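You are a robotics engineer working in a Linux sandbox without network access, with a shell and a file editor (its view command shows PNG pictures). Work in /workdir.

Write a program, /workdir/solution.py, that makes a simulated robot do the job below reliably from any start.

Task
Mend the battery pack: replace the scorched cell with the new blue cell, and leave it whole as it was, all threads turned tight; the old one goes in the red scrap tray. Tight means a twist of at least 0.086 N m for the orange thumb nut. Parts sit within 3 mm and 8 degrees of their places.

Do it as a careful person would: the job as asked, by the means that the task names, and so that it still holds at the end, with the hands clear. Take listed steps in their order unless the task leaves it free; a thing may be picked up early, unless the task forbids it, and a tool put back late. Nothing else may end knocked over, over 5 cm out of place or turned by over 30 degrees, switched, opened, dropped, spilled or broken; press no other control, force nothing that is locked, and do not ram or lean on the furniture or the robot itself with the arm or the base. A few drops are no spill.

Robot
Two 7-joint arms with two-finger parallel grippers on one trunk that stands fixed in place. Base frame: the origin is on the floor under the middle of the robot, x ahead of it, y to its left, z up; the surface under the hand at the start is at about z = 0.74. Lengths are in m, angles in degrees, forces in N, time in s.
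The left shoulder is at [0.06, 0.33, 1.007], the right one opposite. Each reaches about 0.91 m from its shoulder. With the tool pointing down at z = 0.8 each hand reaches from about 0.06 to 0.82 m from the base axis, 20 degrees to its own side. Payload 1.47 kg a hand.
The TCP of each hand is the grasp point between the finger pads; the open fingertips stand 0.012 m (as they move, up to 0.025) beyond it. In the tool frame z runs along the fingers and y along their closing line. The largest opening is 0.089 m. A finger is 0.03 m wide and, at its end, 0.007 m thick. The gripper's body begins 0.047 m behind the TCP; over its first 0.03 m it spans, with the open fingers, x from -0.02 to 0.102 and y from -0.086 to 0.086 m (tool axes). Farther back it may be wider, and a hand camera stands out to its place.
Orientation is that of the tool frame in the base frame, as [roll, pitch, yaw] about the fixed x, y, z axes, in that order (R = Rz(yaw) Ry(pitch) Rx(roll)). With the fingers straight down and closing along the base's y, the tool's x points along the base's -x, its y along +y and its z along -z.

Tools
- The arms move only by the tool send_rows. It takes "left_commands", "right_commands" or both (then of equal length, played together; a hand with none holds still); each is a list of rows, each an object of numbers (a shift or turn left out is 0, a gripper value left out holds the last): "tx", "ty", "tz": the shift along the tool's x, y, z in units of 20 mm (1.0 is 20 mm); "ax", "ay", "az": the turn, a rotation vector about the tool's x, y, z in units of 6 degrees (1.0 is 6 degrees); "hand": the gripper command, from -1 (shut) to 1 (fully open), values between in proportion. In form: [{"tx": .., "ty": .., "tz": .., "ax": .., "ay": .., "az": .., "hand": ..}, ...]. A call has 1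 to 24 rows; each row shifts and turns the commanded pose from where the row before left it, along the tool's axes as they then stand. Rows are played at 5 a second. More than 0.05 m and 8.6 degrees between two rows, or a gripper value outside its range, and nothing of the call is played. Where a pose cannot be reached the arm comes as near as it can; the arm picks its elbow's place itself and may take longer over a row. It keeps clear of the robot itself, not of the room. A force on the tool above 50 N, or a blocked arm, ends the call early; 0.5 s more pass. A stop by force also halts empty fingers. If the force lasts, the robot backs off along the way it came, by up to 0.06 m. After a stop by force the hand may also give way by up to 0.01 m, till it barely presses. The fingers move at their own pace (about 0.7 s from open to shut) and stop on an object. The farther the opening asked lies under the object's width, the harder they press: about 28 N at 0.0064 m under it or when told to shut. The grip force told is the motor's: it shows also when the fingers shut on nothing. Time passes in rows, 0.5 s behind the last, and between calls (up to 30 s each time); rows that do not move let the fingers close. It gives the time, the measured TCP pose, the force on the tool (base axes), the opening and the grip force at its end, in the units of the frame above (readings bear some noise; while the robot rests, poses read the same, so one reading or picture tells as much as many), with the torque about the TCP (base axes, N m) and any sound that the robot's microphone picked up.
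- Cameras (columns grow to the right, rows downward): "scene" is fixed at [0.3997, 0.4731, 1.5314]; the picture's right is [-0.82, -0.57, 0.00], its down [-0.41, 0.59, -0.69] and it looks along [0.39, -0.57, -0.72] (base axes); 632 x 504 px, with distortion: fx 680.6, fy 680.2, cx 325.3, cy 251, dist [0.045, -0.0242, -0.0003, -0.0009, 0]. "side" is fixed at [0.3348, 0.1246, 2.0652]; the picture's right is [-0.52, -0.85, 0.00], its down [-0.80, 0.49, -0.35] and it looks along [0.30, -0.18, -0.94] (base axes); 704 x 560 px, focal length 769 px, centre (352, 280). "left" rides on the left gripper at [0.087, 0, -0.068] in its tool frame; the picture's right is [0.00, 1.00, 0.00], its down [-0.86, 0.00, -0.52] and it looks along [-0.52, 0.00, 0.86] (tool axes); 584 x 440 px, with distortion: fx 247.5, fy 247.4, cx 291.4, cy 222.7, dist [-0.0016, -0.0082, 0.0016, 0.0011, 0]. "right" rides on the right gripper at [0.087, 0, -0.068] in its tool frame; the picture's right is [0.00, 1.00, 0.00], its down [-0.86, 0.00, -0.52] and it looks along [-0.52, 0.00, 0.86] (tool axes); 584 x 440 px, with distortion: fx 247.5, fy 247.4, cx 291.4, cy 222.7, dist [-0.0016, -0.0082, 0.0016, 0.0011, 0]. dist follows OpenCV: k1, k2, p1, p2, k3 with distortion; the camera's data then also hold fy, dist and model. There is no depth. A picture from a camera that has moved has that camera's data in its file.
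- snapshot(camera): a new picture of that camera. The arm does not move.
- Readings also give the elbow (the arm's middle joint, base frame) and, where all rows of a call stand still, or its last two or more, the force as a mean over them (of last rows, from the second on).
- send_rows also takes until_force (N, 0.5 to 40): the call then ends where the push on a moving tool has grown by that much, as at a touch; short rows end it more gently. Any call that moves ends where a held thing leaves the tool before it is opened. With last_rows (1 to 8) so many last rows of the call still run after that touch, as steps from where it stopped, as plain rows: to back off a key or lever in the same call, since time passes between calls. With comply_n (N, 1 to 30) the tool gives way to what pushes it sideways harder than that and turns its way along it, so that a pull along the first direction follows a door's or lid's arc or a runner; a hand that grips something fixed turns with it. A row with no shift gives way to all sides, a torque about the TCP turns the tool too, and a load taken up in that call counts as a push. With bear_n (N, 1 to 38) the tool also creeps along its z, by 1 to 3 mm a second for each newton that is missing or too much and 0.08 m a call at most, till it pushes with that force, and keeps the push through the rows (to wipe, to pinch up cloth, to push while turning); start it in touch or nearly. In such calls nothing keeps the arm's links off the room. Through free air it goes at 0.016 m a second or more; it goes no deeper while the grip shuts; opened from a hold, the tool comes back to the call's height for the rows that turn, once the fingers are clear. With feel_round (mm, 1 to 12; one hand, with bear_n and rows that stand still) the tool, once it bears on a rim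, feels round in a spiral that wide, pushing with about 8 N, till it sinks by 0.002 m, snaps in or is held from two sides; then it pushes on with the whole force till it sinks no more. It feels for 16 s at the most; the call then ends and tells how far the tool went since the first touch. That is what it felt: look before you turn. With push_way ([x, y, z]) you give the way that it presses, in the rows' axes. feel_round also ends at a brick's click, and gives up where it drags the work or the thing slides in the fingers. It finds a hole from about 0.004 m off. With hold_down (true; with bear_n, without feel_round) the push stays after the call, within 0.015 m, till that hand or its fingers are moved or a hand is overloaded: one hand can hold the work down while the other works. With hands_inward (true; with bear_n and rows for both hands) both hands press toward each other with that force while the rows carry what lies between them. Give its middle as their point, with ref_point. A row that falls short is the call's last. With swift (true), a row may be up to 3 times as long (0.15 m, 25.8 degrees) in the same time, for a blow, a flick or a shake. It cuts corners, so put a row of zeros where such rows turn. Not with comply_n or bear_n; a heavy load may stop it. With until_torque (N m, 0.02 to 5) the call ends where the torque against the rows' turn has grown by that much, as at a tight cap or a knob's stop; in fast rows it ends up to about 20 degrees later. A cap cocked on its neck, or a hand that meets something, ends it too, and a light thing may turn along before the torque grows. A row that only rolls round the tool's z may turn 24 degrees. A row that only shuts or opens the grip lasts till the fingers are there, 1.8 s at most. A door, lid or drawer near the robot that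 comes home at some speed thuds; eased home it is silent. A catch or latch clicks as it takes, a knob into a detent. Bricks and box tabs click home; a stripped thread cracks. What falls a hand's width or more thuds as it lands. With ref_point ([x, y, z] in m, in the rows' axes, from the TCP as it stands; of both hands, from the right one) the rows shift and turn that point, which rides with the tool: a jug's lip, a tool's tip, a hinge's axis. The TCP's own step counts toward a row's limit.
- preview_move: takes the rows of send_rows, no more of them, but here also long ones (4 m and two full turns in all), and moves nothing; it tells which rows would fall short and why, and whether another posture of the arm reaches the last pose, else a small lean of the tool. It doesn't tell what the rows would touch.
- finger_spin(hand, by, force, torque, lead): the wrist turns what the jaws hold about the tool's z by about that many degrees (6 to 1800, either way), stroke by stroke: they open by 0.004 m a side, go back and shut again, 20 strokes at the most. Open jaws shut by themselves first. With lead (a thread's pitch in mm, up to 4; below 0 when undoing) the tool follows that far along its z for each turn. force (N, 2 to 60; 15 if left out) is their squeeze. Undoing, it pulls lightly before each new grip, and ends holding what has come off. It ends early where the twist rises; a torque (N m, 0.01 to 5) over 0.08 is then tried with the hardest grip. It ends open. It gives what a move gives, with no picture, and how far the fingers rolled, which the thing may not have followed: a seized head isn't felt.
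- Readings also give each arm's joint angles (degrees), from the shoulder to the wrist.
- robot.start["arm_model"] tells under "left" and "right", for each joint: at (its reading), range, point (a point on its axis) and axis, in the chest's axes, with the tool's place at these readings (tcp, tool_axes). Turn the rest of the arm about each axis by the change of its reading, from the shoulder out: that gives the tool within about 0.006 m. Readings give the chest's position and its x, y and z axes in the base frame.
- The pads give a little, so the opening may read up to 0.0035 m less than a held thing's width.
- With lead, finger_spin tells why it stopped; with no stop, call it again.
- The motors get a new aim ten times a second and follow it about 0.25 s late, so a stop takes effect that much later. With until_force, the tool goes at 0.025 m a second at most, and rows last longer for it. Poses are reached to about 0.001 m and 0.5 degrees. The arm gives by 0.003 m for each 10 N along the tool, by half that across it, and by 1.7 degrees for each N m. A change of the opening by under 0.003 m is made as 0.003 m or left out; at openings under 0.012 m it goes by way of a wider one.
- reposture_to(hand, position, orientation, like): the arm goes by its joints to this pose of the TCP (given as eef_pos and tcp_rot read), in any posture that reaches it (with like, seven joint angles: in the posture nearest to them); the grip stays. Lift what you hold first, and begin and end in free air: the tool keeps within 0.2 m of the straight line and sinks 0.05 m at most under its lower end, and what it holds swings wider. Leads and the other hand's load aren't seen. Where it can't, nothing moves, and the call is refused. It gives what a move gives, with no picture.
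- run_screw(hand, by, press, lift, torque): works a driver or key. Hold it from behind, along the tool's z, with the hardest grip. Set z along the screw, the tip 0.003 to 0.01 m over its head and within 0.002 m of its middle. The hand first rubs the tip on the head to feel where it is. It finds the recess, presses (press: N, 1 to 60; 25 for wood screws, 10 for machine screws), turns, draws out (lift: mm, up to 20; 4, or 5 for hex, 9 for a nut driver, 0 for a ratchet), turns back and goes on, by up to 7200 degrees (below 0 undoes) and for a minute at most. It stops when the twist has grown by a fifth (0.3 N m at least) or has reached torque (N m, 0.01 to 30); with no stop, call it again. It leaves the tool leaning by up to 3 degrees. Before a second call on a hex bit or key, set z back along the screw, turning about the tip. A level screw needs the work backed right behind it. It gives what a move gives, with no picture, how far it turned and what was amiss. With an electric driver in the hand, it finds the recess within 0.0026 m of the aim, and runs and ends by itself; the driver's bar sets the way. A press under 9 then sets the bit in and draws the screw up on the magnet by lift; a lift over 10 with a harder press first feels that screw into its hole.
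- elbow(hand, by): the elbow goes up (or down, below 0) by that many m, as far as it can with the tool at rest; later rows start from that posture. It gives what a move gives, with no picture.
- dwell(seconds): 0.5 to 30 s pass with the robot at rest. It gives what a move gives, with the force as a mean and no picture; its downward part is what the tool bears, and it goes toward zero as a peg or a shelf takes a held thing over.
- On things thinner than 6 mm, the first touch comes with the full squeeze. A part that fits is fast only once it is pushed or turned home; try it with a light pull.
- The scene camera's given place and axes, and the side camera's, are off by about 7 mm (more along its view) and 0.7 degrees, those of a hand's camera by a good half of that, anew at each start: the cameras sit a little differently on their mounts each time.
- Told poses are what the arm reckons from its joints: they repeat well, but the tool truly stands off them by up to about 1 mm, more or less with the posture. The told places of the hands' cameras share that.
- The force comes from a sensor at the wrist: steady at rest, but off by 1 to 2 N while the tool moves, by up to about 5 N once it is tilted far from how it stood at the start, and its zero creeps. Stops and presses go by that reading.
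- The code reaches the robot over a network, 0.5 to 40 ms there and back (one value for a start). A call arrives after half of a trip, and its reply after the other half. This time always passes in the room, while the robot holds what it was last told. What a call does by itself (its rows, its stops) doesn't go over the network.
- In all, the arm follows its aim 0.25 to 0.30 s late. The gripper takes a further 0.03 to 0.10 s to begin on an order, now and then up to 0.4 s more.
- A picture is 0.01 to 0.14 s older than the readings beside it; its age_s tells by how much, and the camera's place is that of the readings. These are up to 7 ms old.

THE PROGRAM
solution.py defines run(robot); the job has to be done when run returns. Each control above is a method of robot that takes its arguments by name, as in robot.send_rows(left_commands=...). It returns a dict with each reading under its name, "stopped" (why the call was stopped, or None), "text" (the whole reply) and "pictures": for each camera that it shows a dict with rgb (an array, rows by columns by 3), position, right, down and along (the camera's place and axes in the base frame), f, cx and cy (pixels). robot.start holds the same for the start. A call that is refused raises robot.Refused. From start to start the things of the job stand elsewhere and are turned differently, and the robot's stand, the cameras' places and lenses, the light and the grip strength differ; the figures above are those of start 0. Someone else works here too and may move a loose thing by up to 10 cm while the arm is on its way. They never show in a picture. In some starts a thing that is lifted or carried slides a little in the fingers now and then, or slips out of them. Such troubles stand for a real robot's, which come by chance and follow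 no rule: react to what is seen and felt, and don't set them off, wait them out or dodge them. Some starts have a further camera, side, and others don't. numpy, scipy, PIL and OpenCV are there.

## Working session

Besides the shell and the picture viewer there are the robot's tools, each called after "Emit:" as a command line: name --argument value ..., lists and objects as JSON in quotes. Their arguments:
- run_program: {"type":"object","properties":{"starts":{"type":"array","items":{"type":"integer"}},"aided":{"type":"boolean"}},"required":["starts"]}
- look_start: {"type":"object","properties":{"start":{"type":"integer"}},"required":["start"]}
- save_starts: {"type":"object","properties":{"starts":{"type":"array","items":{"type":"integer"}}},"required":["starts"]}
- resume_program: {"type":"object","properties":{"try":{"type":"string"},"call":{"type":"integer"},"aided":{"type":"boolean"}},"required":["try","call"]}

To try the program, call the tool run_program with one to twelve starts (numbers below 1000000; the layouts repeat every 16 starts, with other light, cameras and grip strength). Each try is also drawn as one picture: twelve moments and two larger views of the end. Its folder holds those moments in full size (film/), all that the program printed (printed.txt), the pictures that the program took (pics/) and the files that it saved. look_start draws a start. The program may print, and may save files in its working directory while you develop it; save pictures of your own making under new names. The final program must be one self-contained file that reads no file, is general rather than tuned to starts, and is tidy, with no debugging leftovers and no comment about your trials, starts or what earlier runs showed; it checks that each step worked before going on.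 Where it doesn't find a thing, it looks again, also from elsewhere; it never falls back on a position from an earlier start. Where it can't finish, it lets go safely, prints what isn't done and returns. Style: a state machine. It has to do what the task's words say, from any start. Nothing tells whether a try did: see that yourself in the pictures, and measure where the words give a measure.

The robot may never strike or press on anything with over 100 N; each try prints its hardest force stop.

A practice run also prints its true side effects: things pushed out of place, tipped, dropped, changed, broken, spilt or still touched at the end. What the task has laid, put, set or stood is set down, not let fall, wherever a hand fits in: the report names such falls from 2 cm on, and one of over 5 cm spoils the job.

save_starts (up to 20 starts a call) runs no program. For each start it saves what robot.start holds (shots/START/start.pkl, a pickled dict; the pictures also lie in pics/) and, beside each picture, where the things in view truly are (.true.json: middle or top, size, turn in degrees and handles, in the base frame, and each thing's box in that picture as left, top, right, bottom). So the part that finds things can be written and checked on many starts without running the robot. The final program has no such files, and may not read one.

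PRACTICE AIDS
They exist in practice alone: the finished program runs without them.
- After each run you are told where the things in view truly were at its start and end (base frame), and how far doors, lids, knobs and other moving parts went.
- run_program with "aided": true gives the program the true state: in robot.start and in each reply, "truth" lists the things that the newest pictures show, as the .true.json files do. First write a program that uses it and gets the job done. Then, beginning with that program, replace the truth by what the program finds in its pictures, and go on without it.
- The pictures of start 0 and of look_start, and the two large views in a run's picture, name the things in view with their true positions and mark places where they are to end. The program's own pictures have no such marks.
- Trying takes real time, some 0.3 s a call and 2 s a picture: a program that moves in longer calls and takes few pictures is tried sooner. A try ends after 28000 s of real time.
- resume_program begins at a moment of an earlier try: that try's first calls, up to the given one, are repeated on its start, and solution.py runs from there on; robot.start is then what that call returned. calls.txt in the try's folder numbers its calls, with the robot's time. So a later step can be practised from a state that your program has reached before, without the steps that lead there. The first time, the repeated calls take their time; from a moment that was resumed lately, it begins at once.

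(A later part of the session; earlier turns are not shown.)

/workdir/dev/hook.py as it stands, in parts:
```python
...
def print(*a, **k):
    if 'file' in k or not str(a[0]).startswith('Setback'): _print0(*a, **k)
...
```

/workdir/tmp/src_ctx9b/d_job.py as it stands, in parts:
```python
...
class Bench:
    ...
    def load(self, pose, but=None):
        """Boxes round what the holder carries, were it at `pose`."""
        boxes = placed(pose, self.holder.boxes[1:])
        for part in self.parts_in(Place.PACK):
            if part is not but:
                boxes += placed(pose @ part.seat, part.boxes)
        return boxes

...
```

View /workdir/runs/052_start160/film.png

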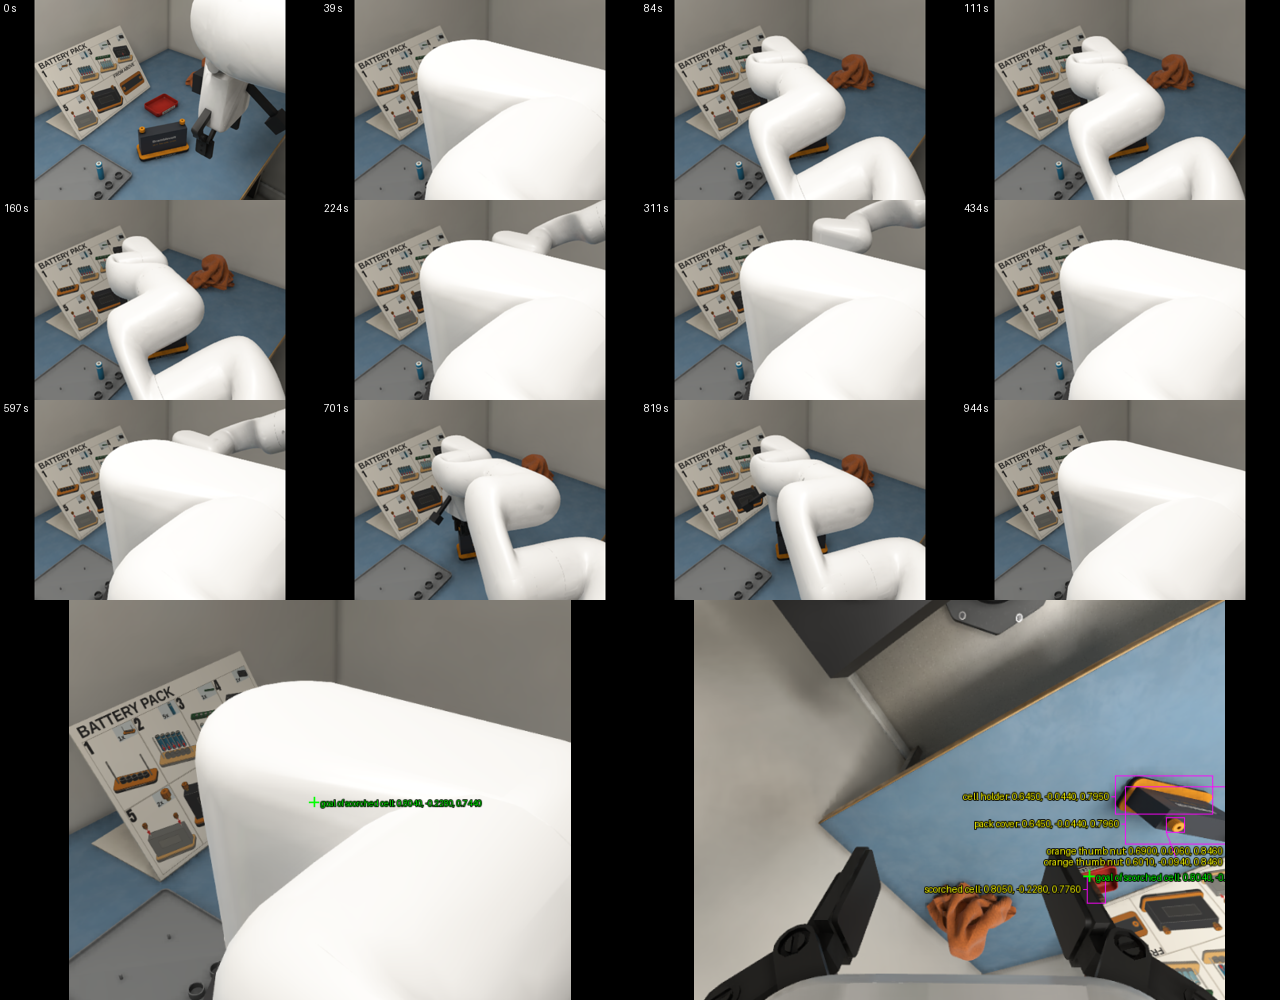

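View /workdir/runs/052_start168/film.png

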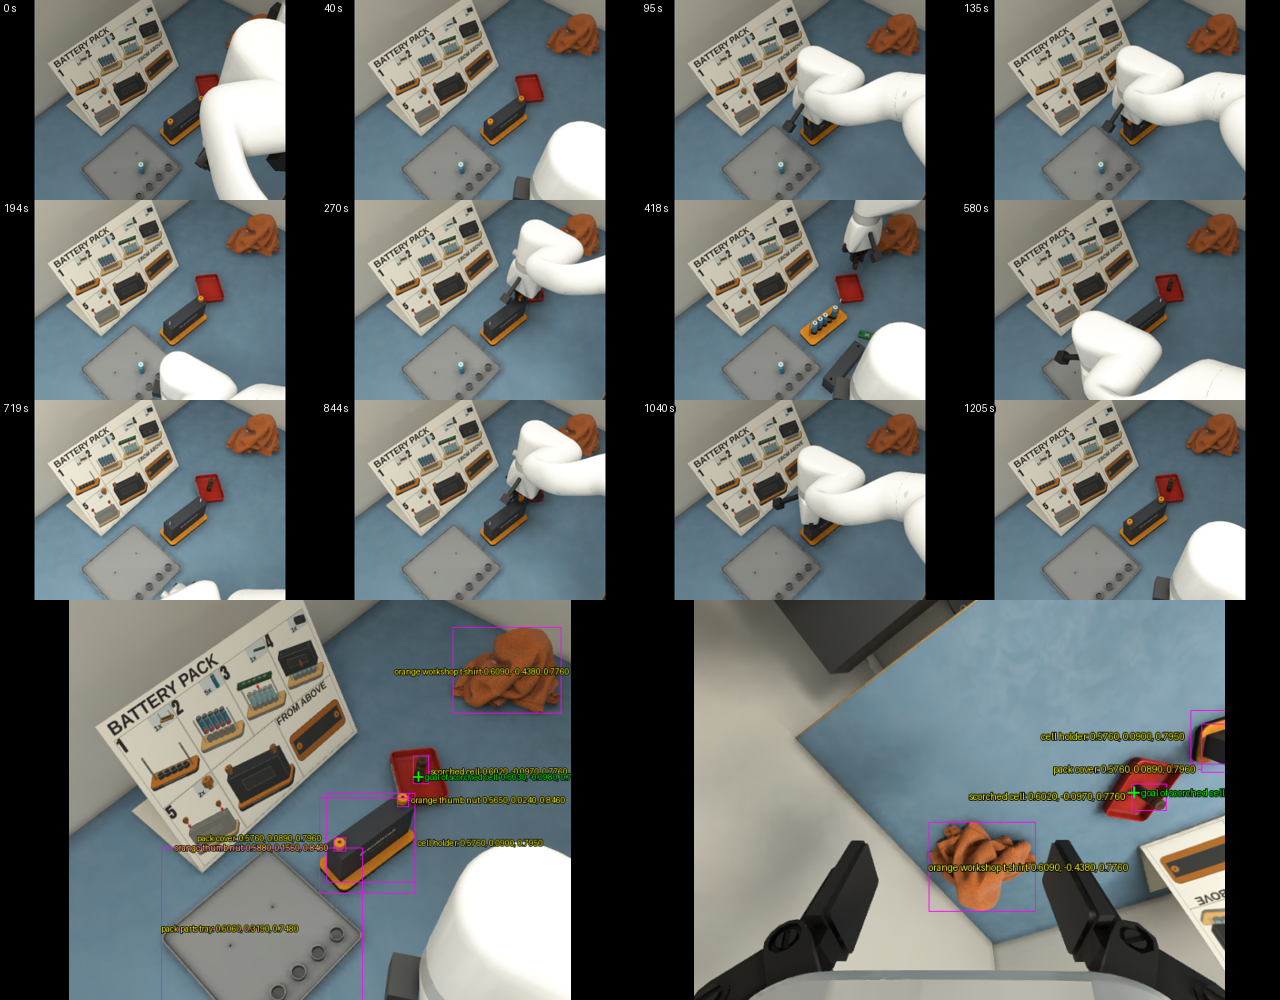

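```bash
cd /workdir && python - <<'E'
import glob,json,numpy as np
F=sorted(glob.glob('runs/052_start168/pics/*.json')); print(len(F), F[5], json.load(open(F[5])).keys())
out=[]
for f in F:
    d=json.load(open(f)); 
    if 'position' not in d: continue
    p=np.array(d['position']); a=np.array(d['along']); q=p+a*(0.75-p[2])/a[2]
    if q[1]>0.28 and q[0]<0.52: out.append('%s(%.2f,%.2f,z%.2f)'%(f.split('/')[-1][:-5],q[0],q[1],p[2]))
print(' '.join(out))
E
```

```text
131 runs/052_start168/pics/007_left.json dict_keys(['position', 'right', 'down', 'along', 'f', 'cx', 'cy', 'fy', 'dist', 'model', 'age_s'])
140_left(0.47,0.34,z0.97) 143_left(0.42,0.31,z0.87) 148_left(0.42,0.31,z0.87) 231_left(0.43,0.45,z0.97) 234_left(0.43,0.39,z0.87) 240_left(0.43,0.38,z0.86) 409_left(0.40,0.43,z0.97) 413_left(0.42,0.39,z0.87) 417_left(0.40,0.43,z0.97) 421_left(0.48,0.36,z1.07) 423_left(0.40,0.38,z1.07) 425_left(0.39,0.30,z1.07) 427_left(0.46,0.29,z1.07) 429_left(0.47,0.33,z0.98) 432_left(0.47,0.33,z0.98) 434_left(0.47,0.33,z0.98) 436_left(0.47,0.33,z0.98) 444_left(0.48,0.52,z0.91) 456_left(0.43,0.40,z0.92) 494_left(0.44,0.30,z0.91) 524_left(0.37,0.29,z1.07) 542_left(0.40,0.30,z0.91) 553_left(0.40,0.58,z0.92) 556_left(0.40,0.39,z0.81) 562_left(0.40,0.40,z0.82) 568_left(0.37,0.44,z0.97) 571_left(0.39,0.39,z0.87) 641_left(0.40,0.35,z0.97) 644_left(0.42,0.31,z0.87)
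```

```bash
cd /workdir && python - <<'E'
import cv2,numpy as np,glob
N=[234,240,409,413,417,429]
ims=[cv2.putText(cv2.resize(cv2.imread('runs/052_start168/pics/%d_left.png'%n),None,fx=.75,fy=.75,interpolation=cv2.INTER_AREA),str(n),(5,20),0,.7,(0,255,255),2) for n in N]
cv2.imwrite('tmp/bm.png',np.vstack([np.hstack(ims[:3]),np.hstack(ims[3:])]))
E
ls runs/052_start168/pics/*.png | sed -E 's/.*\///; s/.png//' | awk '$1>="400" && $1<"580"' | tr '\n' ' '
```

```text
403_left 406_left 409_left 413_left 417_left 421_left 423_left 425_left 427_left 429_left 432_left 434_left 436_left 444_left 456_left 459_left 470_left 472_left 474_left 476_left 478_left 481_left 483_left 485_left 494_left 506_left 509_left 520_left 522_left 524_left 526_left 528_left 530_left 532_left 534_left 542_left 553_left 556_left 562_left 568_left 571_left 578_left 
```

View /workdir/tmp/bm.png

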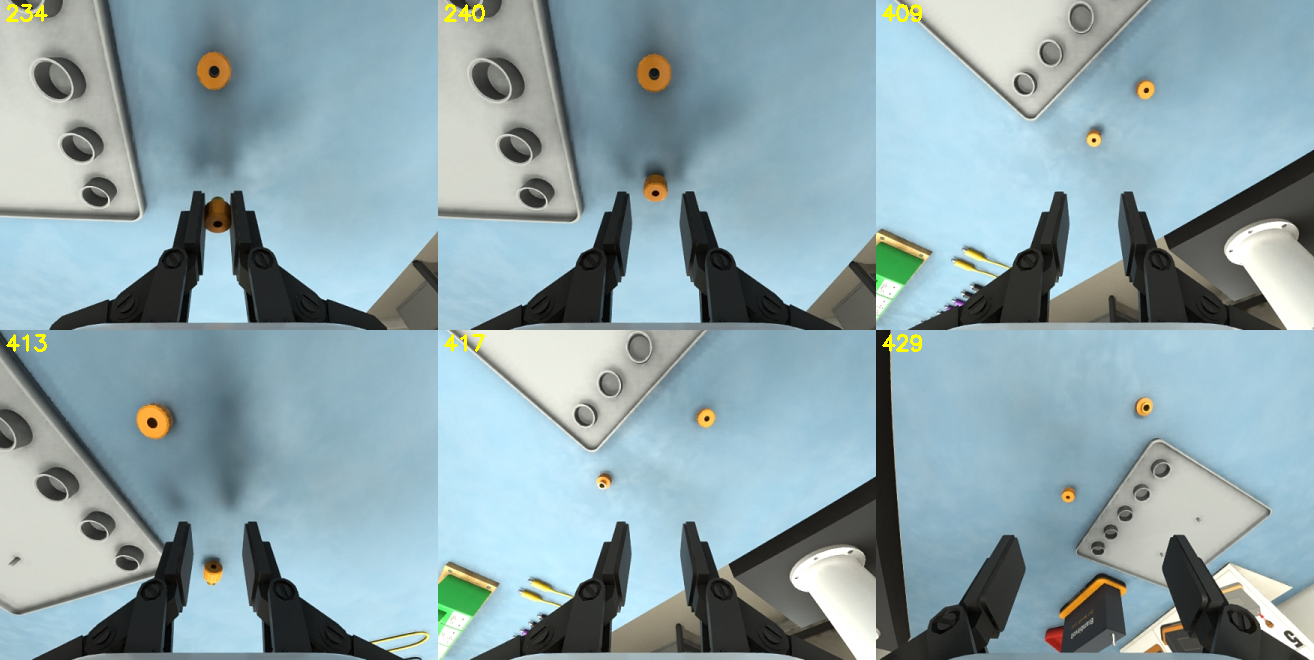

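```bash
cd /workdir && cat dev/tn.py | head -30; python dev/tn.py 051_start144 | cut -c1-400; python dev/tn.py 050_start128 | cut -c1-400;  python dev/tn.py 051_start147 | cut -c1-400; cat tmp/o_probe2.py
```

```text
# degrees turned in the tightening of each nut until the twist passes 0.04; and the holder's largest yaw change between snaps
import sys,glob,re,pickle,numpy as np
for r in sorted(sum([glob.glob('/workdir/runs/%s*'%p) for p in sys.argv[1:]],[])):
    out=[];cur=None
    for l in open(r+'/log.txt'):
        if 'tighten_nut/reach_for/descend/feel' in l: cur=[0,None,0]; out.append(cur)
        m=re.search(r'careful_stroke/(regrip/)?twist_after n3 \[.*?\] \[(.*?)\].*Mz(\S+)',l)
        if m and cur is not None:
            yaw=float(m[2].split(',')[2]); mz=float(m[3])
            if m[1]: idle=mz
            else:
                cur[0]+=(last-yaw+180)%360-180
                if cur[1] is None and mz-idle>0.045: cur[1]=round(cur[0])
                cur[2]=max(cur[2],round(mz-idle,2))
            last=yaw
    try:
        Y=[(n,y) for n,t,L in pickle.load(open(r+'/truth.pkl','rb')) for name,c,y,tilt in L if name=='cell holder']
        d=[(abs(b[1]-a[1]),b[0]) for a,b in zip(Y,Y[1:])]; big=max(d)
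    except Exception: big=None
    print(r.split('/')[-1],[(c[1],round(c[0]),c[2]) for c in out],big)
051_start144 [(270, 318, 0.16), (270, 318, 0.13)] (4.0, 770)
050_start128 [(260, 305, 0.12), (260, 325, 0.14)] (1.0, 969)
051_start147 [(270, 315, 0.13), (270, 339, 0.16)] (3.0, 835)

SAVE = False
def _yaws(job, arm, nut):
    arm.look()
    p = job.bench.pose_of(nut)[:3, 3]
    ns = [t for t in _TRUTH if 'thumb nut' in t['name'] and np.linalg.norm(np.array(t['centre'][:2]) - p[:2]) < 0.02]
    hs = [t for t in _TRUTH if t['name'] == 'cell holder']
    return (ns[0]['yaw'] if ns else np.nan), (hs[0]['yaw'] if hs else np.nan)
_cs = Job.careful_stroke
def careful_stroke(self, arm, nut):
    out, st = [], {}
    def ta(angle):
        m = Arm.twist_after(arm, angle)
        n, h = _yaws(self, arm, nut)
        if not st: st.update(m=m, n=n, h=h, last=n - h, tot=0, hand=0)
        st['tot'] -= (n - h - st['last'] + 180) % 360 - 180; st['last'] = n - h; st['hand'] += angle
        out.append('%d:%d/%d' % (st['hand'], st['tot'], round(100 * (m - st['m']))) + ('h%d' % (st['h'] - h) if abs(h - st['h']) > 1 else ''))
        return m
    arm.twist_after = ta
    r = _cs(self, arm, nut)
    if r >= self.TIGHT:
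        out.append('| STOP %.2f |' % r)
        for a in [3] * 8 + [8] * 6: ta(a)
        _log('PROBE', ' '.join(out))
    else: _log('PROBE ...', ' '.join(out[-6:]))
    del arm.twist_after
    return r
Job.careful_stroke = careful_stroke
```

Emit:
run_program --starts '[172,173,174,175,176,177,178,179,180,181,182,183]'

```text
start 172: the program ran to its end; ended at 934 s after 644 calls; force stops 0; side effects: none; picture: runs/053_start172/film.png
truly, at the start (base frame, m): cell holder middle [0.576, -0.088, 0.795], turned -93.0 degrees; blue cell middle [0.501, 0.074, 0.776], turned -37.0 degrees; pack cover middle [0.576, -0.088, 0.796], turned -93.0 degrees; orange thumb nut middle [0.579, -0.021, 0.846], turned -93.0 degrees; orange thumb nut middle [0.573, -0.155, 0.846], turned -93.0 degrees; red scrap tray top [0.649, -0.269, 0.744], turned -93.0 degrees; pack parts tray middle [0.602, 0.146, 0.748], turned -89.0 degrees
truly, at the end (base frame, m): cell holder middle [0.575, -0.087, 0.795], turned -94.0 degrees; blue cell middle [0.573, -0.11, 0.788], turned -82.0 degrees; pack cover middle [0.575, -0.087, 0.796], turned -94.0 degrees; orange thumb nut middle [0.58, -0.021, 0.846], turned 143.0 degrees; orange thumb nut middle [0.57, -0.154, 0.846], turned 130.0 degrees; scorched cell middle [0.649, -0.268, 0.776], turned -40.0 degrees; red scrap tray top [0.649, -0.269, 0.744], turned -93.0 degrees
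A thumb nut is tight, at 0.12 N m.
A thumb nut is tight, at 0.12 N m.
The pack is mended and the scorched cell is in the scrap tray.

start 173: the program ran to its end; ended at 1007 s after 671 calls; force stops 0; side effects: none; picture: runs/053_start173/film.png
truly, at the start (base frame, m): cell holder middle [0.543, 0.06, 0.795], turned -116.0 degrees; blue cell middle [0.499, 0.368, 0.776], turned 131.0 degrees; pack cover middle [0.543, 0.06, 0.796], turned -116.0 degrees; orange thumb nut middle [0.572, 0.12, 0.846], turned -116.0 degrees; orange thumb nut middle [0.514, -0.001, 0.846], turned -116.0 degrees; red scrap tray top [0.631, -0.138, 0.744], turned -73.0 degrees; red scrap tray middle [0.631, -0.138, 0.752], turned -73.0 degrees; pack parts tray middle [0.605, 0.324, 0.748], turned -86.0 degrees; orange workshop t-shirt middle [0.609, -0.439, 0.776], its own corners (two of the hem, then the upper outer ends) [[0.613, -0.358, 0.742], [0.632, -0.434, 0.741], [0.511, -0.455, 0.741], [0.682, -0.378, 0.743]], the middle of its top edge [0.557, -0.529, 0.742], 17% lying open
truly, at the end (base frame, m): cell holder middle [0.54, 0.063, 0.795], turned -118.0 degrees; blue cell middle [0.529, 0.043, 0.788], turned -53.0 degrees; pack cover middle [0.54, 0.064, 0.796], turned -118.0 degrees; orange thumb nut middle [0.572, 0.122, 0.846], turned 177.0 degrees; orange thumb nut middle [0.509, 0.004, 0.846], turned 99.0 degrees; scorched cell middle [0.631, -0.137, 0.776], turned -30.0 degrees; red scrap tray top [0.631, -0.138, 0.744], turned -73.0 degrees; orange workshop t-shirt middle [0.609, -0.439, 0.776], its own corners (two of the hem, then the upper outer ends) [[0.613, -0.358, 0.742], [0.632, -0.434, 0.741], [0.511, -0.455, 0.741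], [0.682, -0.378, 0.743]], the middle of its top edge [0.557, -0.529, 0.742], 17% lying open; pack parts tray middle [0.604, 0.324, 0.748], turned -86.0 degrees
A thumb nut is tight, at 0.12 N m.
A thumb nut is tight, at 0.11 N m.
The pack is mended and the scorched cell is in the scrap tray.

start 174: the program ran to its end; ended at 1114 s after 739 calls; force stops 0; side effects: none; picture: runs/053_start174/film.png
truly, at the start (base frame, m): cell holder middle [0.612, -0.008, 0.795], turned -57.0 degrees; blue cell middle [0.633, 0.187, 0.776], turned 177.0 degrees; pack cover middle [0.612, -0.008, 0.796], turned -57.0 degrees; orange thumb nut middle [0.575, 0.048, 0.846], turned -57.0 degrees; orange thumb nut middle [0.649, -0.064, 0.846], turned -57.0 degrees; red scrap tray top [0.649, -0.192, 0.744], turned -98.0 degrees
truly, at the end (base frame, m): cell holder middle [0.613, -0.008, 0.795], turned -60.0 degrees; blue cell middle [0.624, -0.028, 0.788], turned 51.0 degrees; pack cover middle [0.614, -0.008, 0.796], turned -60.0 degrees; orange thumb nut middle [0.58, 0.05, 0.846], turned -136.0 degrees; orange thumb nut middle [0.647, -0.066, 0.846], turned 160.0 degrees; scorched cell middle [0.649, -0.192, 0.776], turned -30.0 degrees; red scrap tray top [0.649, -0.192, 0.744], turned -98.0 degrees
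Setback while fitting the new cell: the new cell slipped out of the fingers.
Setback while refitting the cover: the cover slipped out of the fingers.
A thumb nut is tight, at 0.11 N m.
A thumb nut is tight, at 0.11 N m.
The pack is mended and the scorched cell is in the scrap tray.

start 175: the program ran to its end; ended at 943 s after 653 calls; force stops 0; side effects: none; picture: runs/053_start175/film.png
truly, at the start (base frame, m): cell holder middle [0.573, -0.066, 0.795], turned -75.0 degrees; blue cell middle [0.669, 0.06, 0.776], turned -38.0 degrees; pack cover middle [0.573, -0.066, 0.796], turned -75.0 degrees; orange thumb nut middle [0.555, -0.001, 0.846], turned -75.0 degrees; orange thumb nut middle [0.591, -0.13, 0.846], turned -75.0 degrees; red scrap tray top [0.711, -0.279, 0.744], turned 58.0 degrees
truly, at the end (base frame, m): cell holder middle [0.572, -0.066, 0.795], turned -76.0 degrees; blue cell middle [0.572, -0.066, 0.788], turned -76.0 degrees; blue cell middle [0.578, -0.089, 0.788], turned -67.0 degrees; blue cell middle [0.584, -0.111, 0.788], turned -76.0 degrees; contact board middle [0.573, -0.067, 0.826], turned -76.0 degrees; pack cover middle [0.573, -0.067, 0.796], turned -76.0 degrees; orange thumb nut middle [0.556, -0.002, 0.846], turned 174.0 degrees; orange thumb nut middle [0.589, -0.131, 0.846], turned 17.0 degrees; scorched cell middle [0.711, -0.277, 0.776], turned -29.0 degrees; red scrap tray top [0.711, -0.279, 0.744], turned 58.0 degrees; yellow patch lead middle [0.42, 0.608, 0.742]
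A thumb nut is tight, at 0.13 N m.
A thumb nut is tight, at 0.12 N m.
The pack is mended and the scorched cell is in the scrap tray.

start 176: the program ran to its end; ended at 954 s after 661 calls; force stops 0; side effects: none; picture: runs/053_start176/film.png
truly, at the start (base frame, m): cell holder middle [0.644, -0.048, 0.795], turned -123.0 degrees; blue cell middle [0.71, 0.163, 0.776], turned 50.0 degrees; pack cover middle [0.644, -0.048, 0.796], turned -123.0 degrees; orange thumb nut middle [0.681, 0.008, 0.846], turned -123.0 degrees; orange thumb nut middle [0.607, -0.104, 0.846], turned -123.0 degrees; red scrap tray top [0.804, -0.228, 0.744], turned -97.0 degrees
truly, at the end (base frame, m): cell holder middle [0.647, -0.046, 0.795], turned -123.0 degrees; blue cell middle [0.635, -0.065, 0.788], turned -139.0 degrees; pack cover middle [0.647, -0.046, 0.796], turned -123.0 degrees; orange thumb nut middle [0.684, 0.01, 0.846], turned 159.0 degrees; orange thumb nut middle [0.611, -0.102, 0.846], turned 48.0 degrees; scorched cell middle [0.805, -0.228, 0.776], turned -150.0 degrees; red scrap tray top [0.804, -0.228, 0.744], turned -97.0 degrees
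A thumb nut is tight, at 0.12 N m.
A thumb nut is tight, at 0.11 N m.
The pack is mended and the scorched cell is in the scrap tray.

start 177: the program ran to its end; ended at 948 s after 654 calls; force stops 0; side effects: none; picture: runs/053_start177/film.png
truly, at the start (base frame, m): cell holder middle [0.535, -0.096, 0.795], turned -56.0 degrees; blue cell middle [0.641, 0.099, 0.776], turned -23.0 degrees; pack cover middle [0.535, -0.096, 0.796], turned -56.0 degrees; orange thumb nut middle [0.497, -0.041, 0.846], turned -56.0 degrees; orange thumb nut middle [0.572, -0.151, 0.846], turned -56.0 degrees; red scrap tray top [0.662, -0.282, 0.744], turned -122.0 degrees; pack parts tray middle [0.657, 0.184, 0.748], turned -91.0 degrees; red scrap tray middle [0.662, -0.282, 0.752], turned -122.0 degrees
truly, at the end (base frame, m): cell holder middle [0.536, -0.099, 0.795], turned -56.0 degrees; blue cell middle [0.536, -0.099, 0.788], turned -56.0 degrees; blue cell middle [0.548, -0.118, 0.788], turned 39.0 degrees; blue cell middle [0.561, -0.137, 0.788], turned -56.0 degrees; contact board middle [0.536, -0.099, 0.826], turned -57.0 degrees; pack cover middle [0.537, -0.099, 0.796], turned -57.0 degrees; orange thumb nut middle [0.499, -0.043, 0.846], turned -155.0 degrees; orange thumb nut middle [0.573, -0.155, 0.846], turned 169.0 degrees; scorched cell middle [0.662, -0.281, 0.776], turned -31.0 degrees; red scrap tray top [0.662, -0.282, 0.744], turned -122.0 degrees; yellow patch lead middle [0.37, 0.608, 0.742]; yellow plug middle [0.476, 0.584, 0.746], turned -90.0 degrees
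A thumb nut is tight, at 0.14 N m.
A thumb nut is tight, at 0.10 N m.
The pack is mended and the scorched cell is in the scrap tray.

start 178: the program ran to its end; ended at 974 s after 656 calls; force stops 0; side effects: none; picture: runs/053_start178/film.png
truly, at the start (base frame, m): cell holder middle [0.604, 0.016, 0.795], turned -107.0 degrees; blue cell middle [0.721, 0.227, 0.776], turned -110.0 degrees; pack cover middle [0.604, 0.016, 0.796], turned -107.0 degrees; orange thumb nut middle [0.623, 0.08, 0.846], turned -107.0 degrees; orange thumb nut middle [0.584, -0.048, 0.846], turned -107.0 degrees; red scrap tray top [0.719, -0.171, 0.744], turned -54.0 degrees; pack parts tray middle [0.699, 0.253, 0.748], turned -85.0 degrees; red scrap tray middle [0.719, -0.171, 0.752], turned -54.0 degrees
truly, at the end (base frame, m): cell holder middle [0.606, 0.018, 0.795], turned -109.0 degrees; blue cell middle [0.599, -0.004, 0.788], turned 178.0 degrees; pack cover middle [0.606, 0.017, 0.796], turned -108.0 degrees; orange thumb nut middle [0.628, 0.082, 0.846], turned 162.0 degrees; orange thumb nut middle [0.585, -0.045, 0.846], turned 104.0 degrees; scorched cell middle [0.72, -0.172, 0.776], turned 150.0 degrees; red scrap tray top [0.719, -0.171, 0.744], turned -54.0 degrees
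A thumb nut is tight, at 0.15 N m.
A thumb nut is tight, at 0.11 N m.
The pack is mended and the scorched cell is in the scrap tray.

start 179: the program ran to its end; ended at 923 s after 645 calls; force stops 0; side effects: none; picture: runs/053_start179/film.png
truly, at the start (base frame, m): cell holder middle [0.617, -0.107, 0.795], turned -85.0 degrees; blue cell middle [0.567, 0.094, 0.776], turned -36.0 degrees; pack cover middle [0.617, -0.107, 0.796], turned -85.0 degrees; orange thumb nut middle [0.611, -0.04, 0.846], turned -85.0 degrees; orange thumb nut middle [0.623, -0.173, 0.846], turned -85.0 degrees; red scrap tray top [0.629, -0.283, 0.744], turned -101.0 degrees; red scrap tray middle [0.629, -0.283, 0.752], turned -101.0 degrees; pack parts tray middle [0.602, 0.152, 0.748], turned -94.0 degrees
truly, at the end (base frame, m): cell holder middle [0.613, -0.11, 0.795], turned -86.0 degrees; blue cell middle [0.615, -0.132, 0.788], turned -14.0 degrees; pack cover middle [0.614, -0.11, 0.796], turned -86.0 degrees; orange thumb nut middle [0.609, -0.043, 0.846], turned 156.0 degrees; orange thumb nut middle [0.618, -0.176, 0.846], turned 146.0 degrees; scorched cell middle [0.629, -0.282, 0.776], turned -30.0 degrees; red scrap tray top [0.629, -0.283, 0.744], turned -101.0 degrees; red scrap tray middle [0.629, -0.283, 0.752], turned -101.0 degrees
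A thumb nut is tight, at 0.12 N m.
A thumb nut is tight, at 0.10 N m.
The pack is mended and the scorched cell is in the scrap tray.

start 180: the program ran to its end; ended at 991 s after 666 calls; force stops 0; side effects: none; picture: runs/053_start180/film.png
truly, at the start (base frame, m): cell holder middle [0.631, 0.134, 0.795], turned -102.0 degrees; blue cell middle [0.484, 0.253, 0.772], turned -30.0 degrees; pack cover middle [0.631, 0.134, 0.796], turned -102.0 degrees; orange thumb nut middle [0.646, 0.199, 0.846], turned -102.0 degrees; orange thumb nut middle [0.617, 0.069, 0.846], turned -102.0 degrees; red scrap tray top [0.615, -0.041, 0.744], turned -86.0 degrees; pack parts tray middle [0.598, 0.362, 0.748], turned -102.0 degrees; red scrap tray middle [0.615, -0.041, 0.752], turned -86.0 degrees
truly, at the end (base frame, m): cell holder middle [0.632, 0.138, 0.795], turned -103.0 degrees; blue cell middle [0.626, 0.116, 0.788], turned 173.0 degrees; pack cover middle [0.632, 0.138, 0.796], turned -103.0 degrees; orange thumb nut middle [0.647, 0.204, 0.846], turned -135.0 degrees; orange thumb nut middle [0.617, 0.073, 0.846], turned 61.0 degrees; scorched cell middle [0.616, -0.041, 0.776], turned -150.0 degrees; red scrap tray top [0.615, -0.041, 0.744], turned -86.0 degrees; orange workshop t-shirt middle [0.609, -0.389, 0.776], its own corners (two of the hem, then the upper outer ends) [[0.613, -0.308, 0.742], [0.632, -0.384, 0.741], [0.511, -0.405, 0.741], [0.682, -0.328, 0.743]], the middle of its top edge [0.557, -0.479, 0.742], 17% lying open; pack parts tray middle [0.598, 0.362, 0.748], turned -102.0 degrees
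A thumb nut is tight, at 0.11 N m.
A thumb nut is tight, at 0.14 N m.
The pack is mended and the scorched cell is in the scrap tray.

start 181: the program ran to its end; ended at 1089 s after 726 calls; force stops 0; side effects: none; picture: runs/053_start181/film.png
truly, at the start (base frame, m): cell holder middle [0.655, 0.03, 0.795], turned -76.0 degrees; blue cell middle [0.659, 0.298, 0.776], turned 66.0 degrees; pack cover middle [0.655, 0.03, 0.796], turned -76.0 degrees; orange thumb nut middle [0.638, 0.095, 0.846], turned -76.0 degrees; orange thumb nut middle [0.671, -0.035, 0.846], turned -76.0 degrees; red scrap tray top [0.699, -0.167, 0.744], turned -95.0 degrees; red scrap tray middle [0.699, -0.167, 0.752], turned -95.0 degrees; pack parts tray middle [0.704, 0.26, 0.748], turned -90.0 degrees
truly, at the end (base frame, m): cell holder middle [0.658, 0.028, 0.795], turned -78.0 degrees; blue cell middle [0.663, 0.005, 0.788], turned 103.0 degrees; pack cover middle [0.659, 0.027, 0.796], turned -78.0 degrees; orange thumb nut middle [0.644, 0.093, 0.846], turned -156.0 degrees; orange thumb nut middle [0.672, -0.038, 0.846], turned 147.0 degrees; scorched cell middle [0.699, -0.166, 0.776], turned -30.0 degrees; red scrap tray top [0.699, -0.167, 0.744], turned -95.0 degrees
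Setback while refitting the contact board: the contact board can't be gripped in the usual way where it stands.
Setback while standing a part up again: the contact board slipped out of the fingers.
Setback while refitting the contact board: the contact board can't be gripped in the usual way where it stands.
A thumb nut is tight, at 0.13 N m.
A thumb nut is tight, at 0.11 N m.
The pack is mended and the scorched cell is in the scrap tray.

start 182: the program ran to its end; ended at 993 s after 659 calls; force stops 0; side effects: none; picture: runs/053_start182/film.png
truly, at the start (base frame, m): cell holder middle [0.571, -0.032, 0.795], turned -128.0 degrees; blue cell middle [0.675, 0.17, 0.776], turned 161.0 degrees; pack cover middle [0.571, -0.032, 0.796], turned -128.0 degrees; orange thumb nut middle [0.612, 0.021, 0.846], turned -128.0 degrees; orange thumb nut middle [0.529, -0.084, 0.846], turned -128.0 degrees; red scrap tray top [0.677, -0.228, 0.744], turned -111.0 degrees; red scrap tray middle [0.677, -0.228, 0.752], turned -111.0 degrees
truly, at the end (base frame, m): cell holder middle [0.571, -0.028, 0.795], turned -132.0 degrees; blue cell middle [0.556, -0.045, 0.788], turned 142.0 degrees; pack cover middle [0.571, -0.029, 0.796], turned -132.0 degrees; orange thumb nut middle [0.616, 0.021, 0.846], turned 140.0 degrees; orange thumb nut middle [0.526, -0.078, 0.846], turned 74.0 degrees; scorched cell middle [0.677, -0.227, 0.776], turned -30.0 degrees; red scrap tray top [0.677, -0.228, 0.744], turned -111.0 degrees
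A thumb nut is tight, at 0.11 N m.
A thumb nut is tight, at 0.12 N m.
The pack is mended and the scorched cell is in the scrap tray.

start 183: the program ran to its end; ended at 970 s after 659 calls; force stops 0; side effects: none; picture: runs/053_start183/film.png
truly, at the start (base frame, m): cell holder middle [0.516, -0.059, 0.795], turned -91.0 degrees; blue cell middle [0.568, 0.15, 0.776], turned 28.0 degrees; pack cover middle [0.516, -0.059, 0.796], turned -91.0 degrees; orange thumb nut middle [0.517, 0.008, 0.846], turned -91.0 degrees; orange thumb nut middle [0.515, -0.126, 0.846], turned -91.0 degrees; red scrap tray top [0.62, -0.245, 0.744], turned -113.0 degrees; pack parts tray middle [0.609, 0.222, 0.748], turned -90.0 degrees; red scrap tray middle [0.62, -0.245, 0.752], turned -113.0 degrees
truly, at the end (base frame, m): cell holder middle [0.517, -0.059, 0.795], turned -92.0 degrees; blue cell middle [0.517, -0.082, 0.788], turned -103.0 degrees; pack cover middle [0.518, -0.059, 0.796], turned -92.0 degrees; orange thumb nut middle [0.52, 0.008, 0.846], turned -165.0 degrees; orange thumb nut middle [0.514, -0.126, 0.846], turned 127.0 degrees; scorched cell middle [0.62, -0.244, 0.776], turned -24.0 degrees; red scrap tray top [0.62, -0.245, 0.744], turned -113.0 degrees; pack parts tray middle [0.609, 0.222, 0.748], turned -90.0 degrees; red scrap tray middle [0.62, -0.245, 0.752], turned -113.0 degrees; orange workshop t-shirt middle [0.609, -0.538, 0.776], its own corners (two of the hem, then the upper outer ends) [[0.614, -0.458, 0.742], [0.632, -0.534, 0.741], [0.511, -0.555, 0.741], [0.682, -0.478, 0.743]], the middle of its top edge [0.557, -0.629, 0.742], 17% lying open
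A thumb nut is tight, at 0.11 N m.
A thumb nut is tight, at 0.14 N m.
The pack is mended and the scorched cell is in the scrap tray.
```

```bash
cd /workdir && for s in 128 129 139; do echo == $s; grep -E 'SETBACK the contact board can|fit contact board|FOUND contact|RGRIP contact|fit cover 1|FOUND cover' runs/050_start$s/log.txt | sed -E 's/TRUE-ERR.*//; s/err \[.*//; s/ +/ /g' | cut -c1-100 | head -14; grep 'fit cell holder' runs/050_start$s/log.txt | tail -1 | cut -c1-75; done
```

```text
== 128
 FOUND cover ('ASKEW', 'mid [551. 37. 759.] 
 FOUND cover ('ASKEW', 'mid [497. 31. 818.] 
 fit cover 1 sup 0.98 vis 1.00 [496.4 31.3 739.9] yaw 89.8 
 FOUND contact board ('ASKEW', 'mid [643. -45. 849.] 
 RGRIP contact board right cost 0.27 span 0.026 top [-0. 0. 1.] pitch 0 heading -122 in thing [-15.5
 fit contact board 1 sup 0.99 vis 1.00 [ 496.1 -176.1 740. ] yaw 155.0 
 fit cover 1 sup 0.94 vis 0.90 [495.8 31.3 740. ] yaw 89.8 
 fit cover 1 sup 0.80 vis 1.00 [447.4 -80.3 740. ] yaw 150.2 
!!!! SETBACK the contact board can't be gripped in the usual way where it stands
 RGRIP contact board right cost 0.38 span 0.026 top [0. 0. 1.] pitch 0 heading -25 in thing [-31. -0
 FOUND contact board ('TABLE', 'mid [ 499. -178. 745.] 
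!!!! SETBACK the contact board can't be gripped in the usual way where it stands
 RGRIP contact board right cost 0.29 span 0.026 top [0. 0. 1.] pitch 0 heading -36 in thing [-9. 0. 
 fit contact board 1 sup 0.71 vis 1.00 [ 416.3 -222.2 740. ] yaw 89.9 
   fit cell holder 1 sup 1.00 vis 0.56 [644.9 -46.  740. ] yaw -123.7 TRUE-
== 129
 FOUND cover ('TABLE', 'mid [ 473. -129. 780.] 
 FOUND contact board ('TABLE', 'mid [371. -28. 745.] 
!!!! SETBACK the contact board can't be gripped in the usual way where it stands
 RGRIP contact board right cost 0.28 span 0.026 top [0. 0. 1.] pitch 0 heading 89 in thing [-9. -0. 
 fit contact board 1 sup 0.97 vis 1.00 [336.4 -33. 740. ] yaw -89.9 
 fit contact board 1 sup 0.99 vis 1.00 [336.5 -34.2 740. ] yaw -89.9 
 fit contact board 2 sup 0.97 vis 1.00 [336.3 -33.6 740. ] yaw -89.9 
 fit cover 1 sup 0.88 vis 1.00 [ 385.4 -161.2 740. ] yaw -24.9 
 fit cover 1 sup 0.99 vis 0.92 [ 385.6 -161.3 740. ] yaw -24.9 
   fit cell holder 1 sup 0.99 vis 0.56 [534.  -99.2 740. ] yaw -56.9 TRUE-E
== 139
 FOUND cover ('ASKEW', 'mid [573. 109. 770.] 
 FOUND cover ('ASKEW', 'mid [497. 112. 818.] 
 fit cover 1 sup 0.98 vis 1.00 [496.5 -48.5 739.9] yaw -90.4 
 FOUND contact board ('TABLE', 'mid [559. 104. 745.] 
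!!!! SETBACK the contact board can't be gripped in the usual way where it stands
 RGRIP contact board left cost 0.45 span 0.026 top [0. 0. 1.] pitch -15 heading 99 in thing [-1.38 0
 fit contact board 1 sup 0.99 vis 1.00 [498.4 161.6 740. ] yaw 25.3 
 fit contact board 1 sup 0.79 vis 1.00 [498.5 161.4 740. ] yaw 25.3 
 fit contact board 2 sup 0.77 vis 1.00 [498.3 161.3 740. ] yaw 25.3 
 fit cover 1 sup 0.91 vis 0.93 [495.4 -46.9 740. ] yaw -89.4 
   fit cell holder 1 sup 1.00 vis 0.56 [643.3  29.8 740. ] yaw -83.0 TRUE-E
```

```bash
cd /workdir && python - <<'E'
import glob,json,numpy as np
for run in ('052_start164','053_start181'):
    out=[]
    for f in sorted(glob.glob('runs/%s/pics/*.json'%run)):
        d=json.load(open(f)); n=int(f.split('/')[-1][:3])
        if 'position' not in d or n<235 or n>400: continue
        p=np.array(d['position']); a=np.array(d['along']); q=p+a*(0.75-p[2])/a[2]
        out.append('%s(%.2f,%.2f,%.2f)'%(f.split('/')[-1][:5],q[0],q[1],p[2]))
    print(run,' '.join(out))
E
```

```text
052_start164 235_l(0.42,0.32,0.87) 241_l(0.42,0.32,0.86) 246_l(0.57,0.20,0.99) 250_l(0.64,0.18,0.96) 256_l(0.65,0.20,1.00) 259_l(0.40,0.20,1.02) 263_l(0.46,0.17,0.91) 268_l(0.45,0.17,0.93) 272_l(0.57,0.21,0.99) 275_l(0.64,0.17,0.96) 281_l(0.64,0.17,0.95) 284_l(0.39,0.05,0.97) 287_l(0.45,0.02,0.87) 292_l(0.45,0.02,0.86) 297_l(0.68,0.16,0.99) 300_l(0.57,0.21,0.99) 303_l(0.64,0.15,0.96) 309_l(0.64,0.17,0.99) 314_l(0.61,0.02,1.00) 317_l(0.64,-0.03,0.94) 321_l(0.62,-0.04,0.90) 326_l(0.63,-0.04,0.92) 331_l(0.46,0.29,0.97) 334_l(0.49,0.26,0.91) 342_l(0.54,0.08,1.01) 345_l(0.62,0.06,0.99) 359_l(0.68,0.16,0.99) 364_l(0.40,0.00,0.97) 367_l(0.45,0.02,0.86) 371_l(0.40,0.00,0.97) 377_l(0.53,0.01,0.86) 386_l(0.42,0.04,0.97) 389_l(0.47,0.01,0.87) 394_l(0.48,0.01,0.86) 398_l(0.40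,0.00,0.97)
053_start181 236_r(0.50,-0.20,0.87) 242_r(0.50,-0.20,0.87) 247_l(0.57,0.07,0.99) 250_l(0.64,0.07,0.96) 257_l(0.64,0.09,1.00) 260_l(0.51,0.19,1.01) 264_l(0.51,0.13,0.92) 270_l(0.51,0.13,0.93) 274_l(0.57,0.06,0.99) 277_l(0.64,0.07,0.96) 282_l(0.65,0.06,0.95) 286_l(0.54,-0.04,0.97) 289_l(0.48,-0.07,0.86) 294_l(0.48,-0.07,0.86) 298_l(0.71,0.05,0.99) 304_r(0.60,-0.04,0.99) 307_r(0.67,-0.04,0.96) 313_r(0.68,-0.05,0.99) 316_r(0.69,-0.24,1.00) 320_r(0.72,-0.18,0.94) 324_r(0.71,-0.17,0.91) 329_r(0.71,-0.17,0.92) 334_l(0.63,0.33,0.97) 338_l(0.66,0.30,0.93) 345_l(0.57,0.08,1.01) 348_l(0.65,0.03,1.00) 358_l(0.71,0.05,0.99) 361_l(0.49,-0.02,0.97) 364_l(0.48,-0.07,0.86) 368_l(0.49,-0.02,0.97) 375_l(0.44,-0.03,0.86) 385_l(0.57,0.03,1.07) 387_l(0.49,0.05,1.07) 390_l(0.47,-0.03,1.07) 392_l(0.55,-0.05,1.07) 396_r(0.51,-0.00,0.98) 398_r(0.51,-0.00,0.98) 400_r(0.51,-0.00,0.98)
```

```bash
cd /workdir && wc -l solution.py && python3 -m py_compile solution.py && echo compiled && diff -r src tmp/src_ctx9b && echo "src == backup" ; cat build.sh; grep -n -i -E "truth|open\(|pickle|imwrite|np\.save|np\.load|debug|hook|start [0-9]|trial|earlier run" solution.py | head -20; ls; md5sum solution.py; ls -la --time-style=full-iso solution.py
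```

```text
2112 solution.py
compiled
src == backup
#!/bin/bash
cd /workdir
cat src/a_geometry.py src/b_vision.py src/c_arm.py src/d_job.py src/e_fsm.py > solution.py
[ "$1" = final ] || cat dev/hook.py "$@" >> solution.py
python -c "import ast;ast.parse(open('solution.py').read())" && wc -l solution.py
519:        trial = nudged(pose, state[:6], pivot)
525:            points, offsets, slopes, share = measure(view, camera, pieces, trial,
526:                                                     blockers(trial, view), span)
__pycache__
build.sh
dev
pics
runs
shots
solution.py
src
start0
tmp
9d7a5fe119274c59ce1d1486da66e8e0  solution.py
-rw-r--r-- 1 agent agent 101924 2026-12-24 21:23:53.391432228 +0000 solution.py
```

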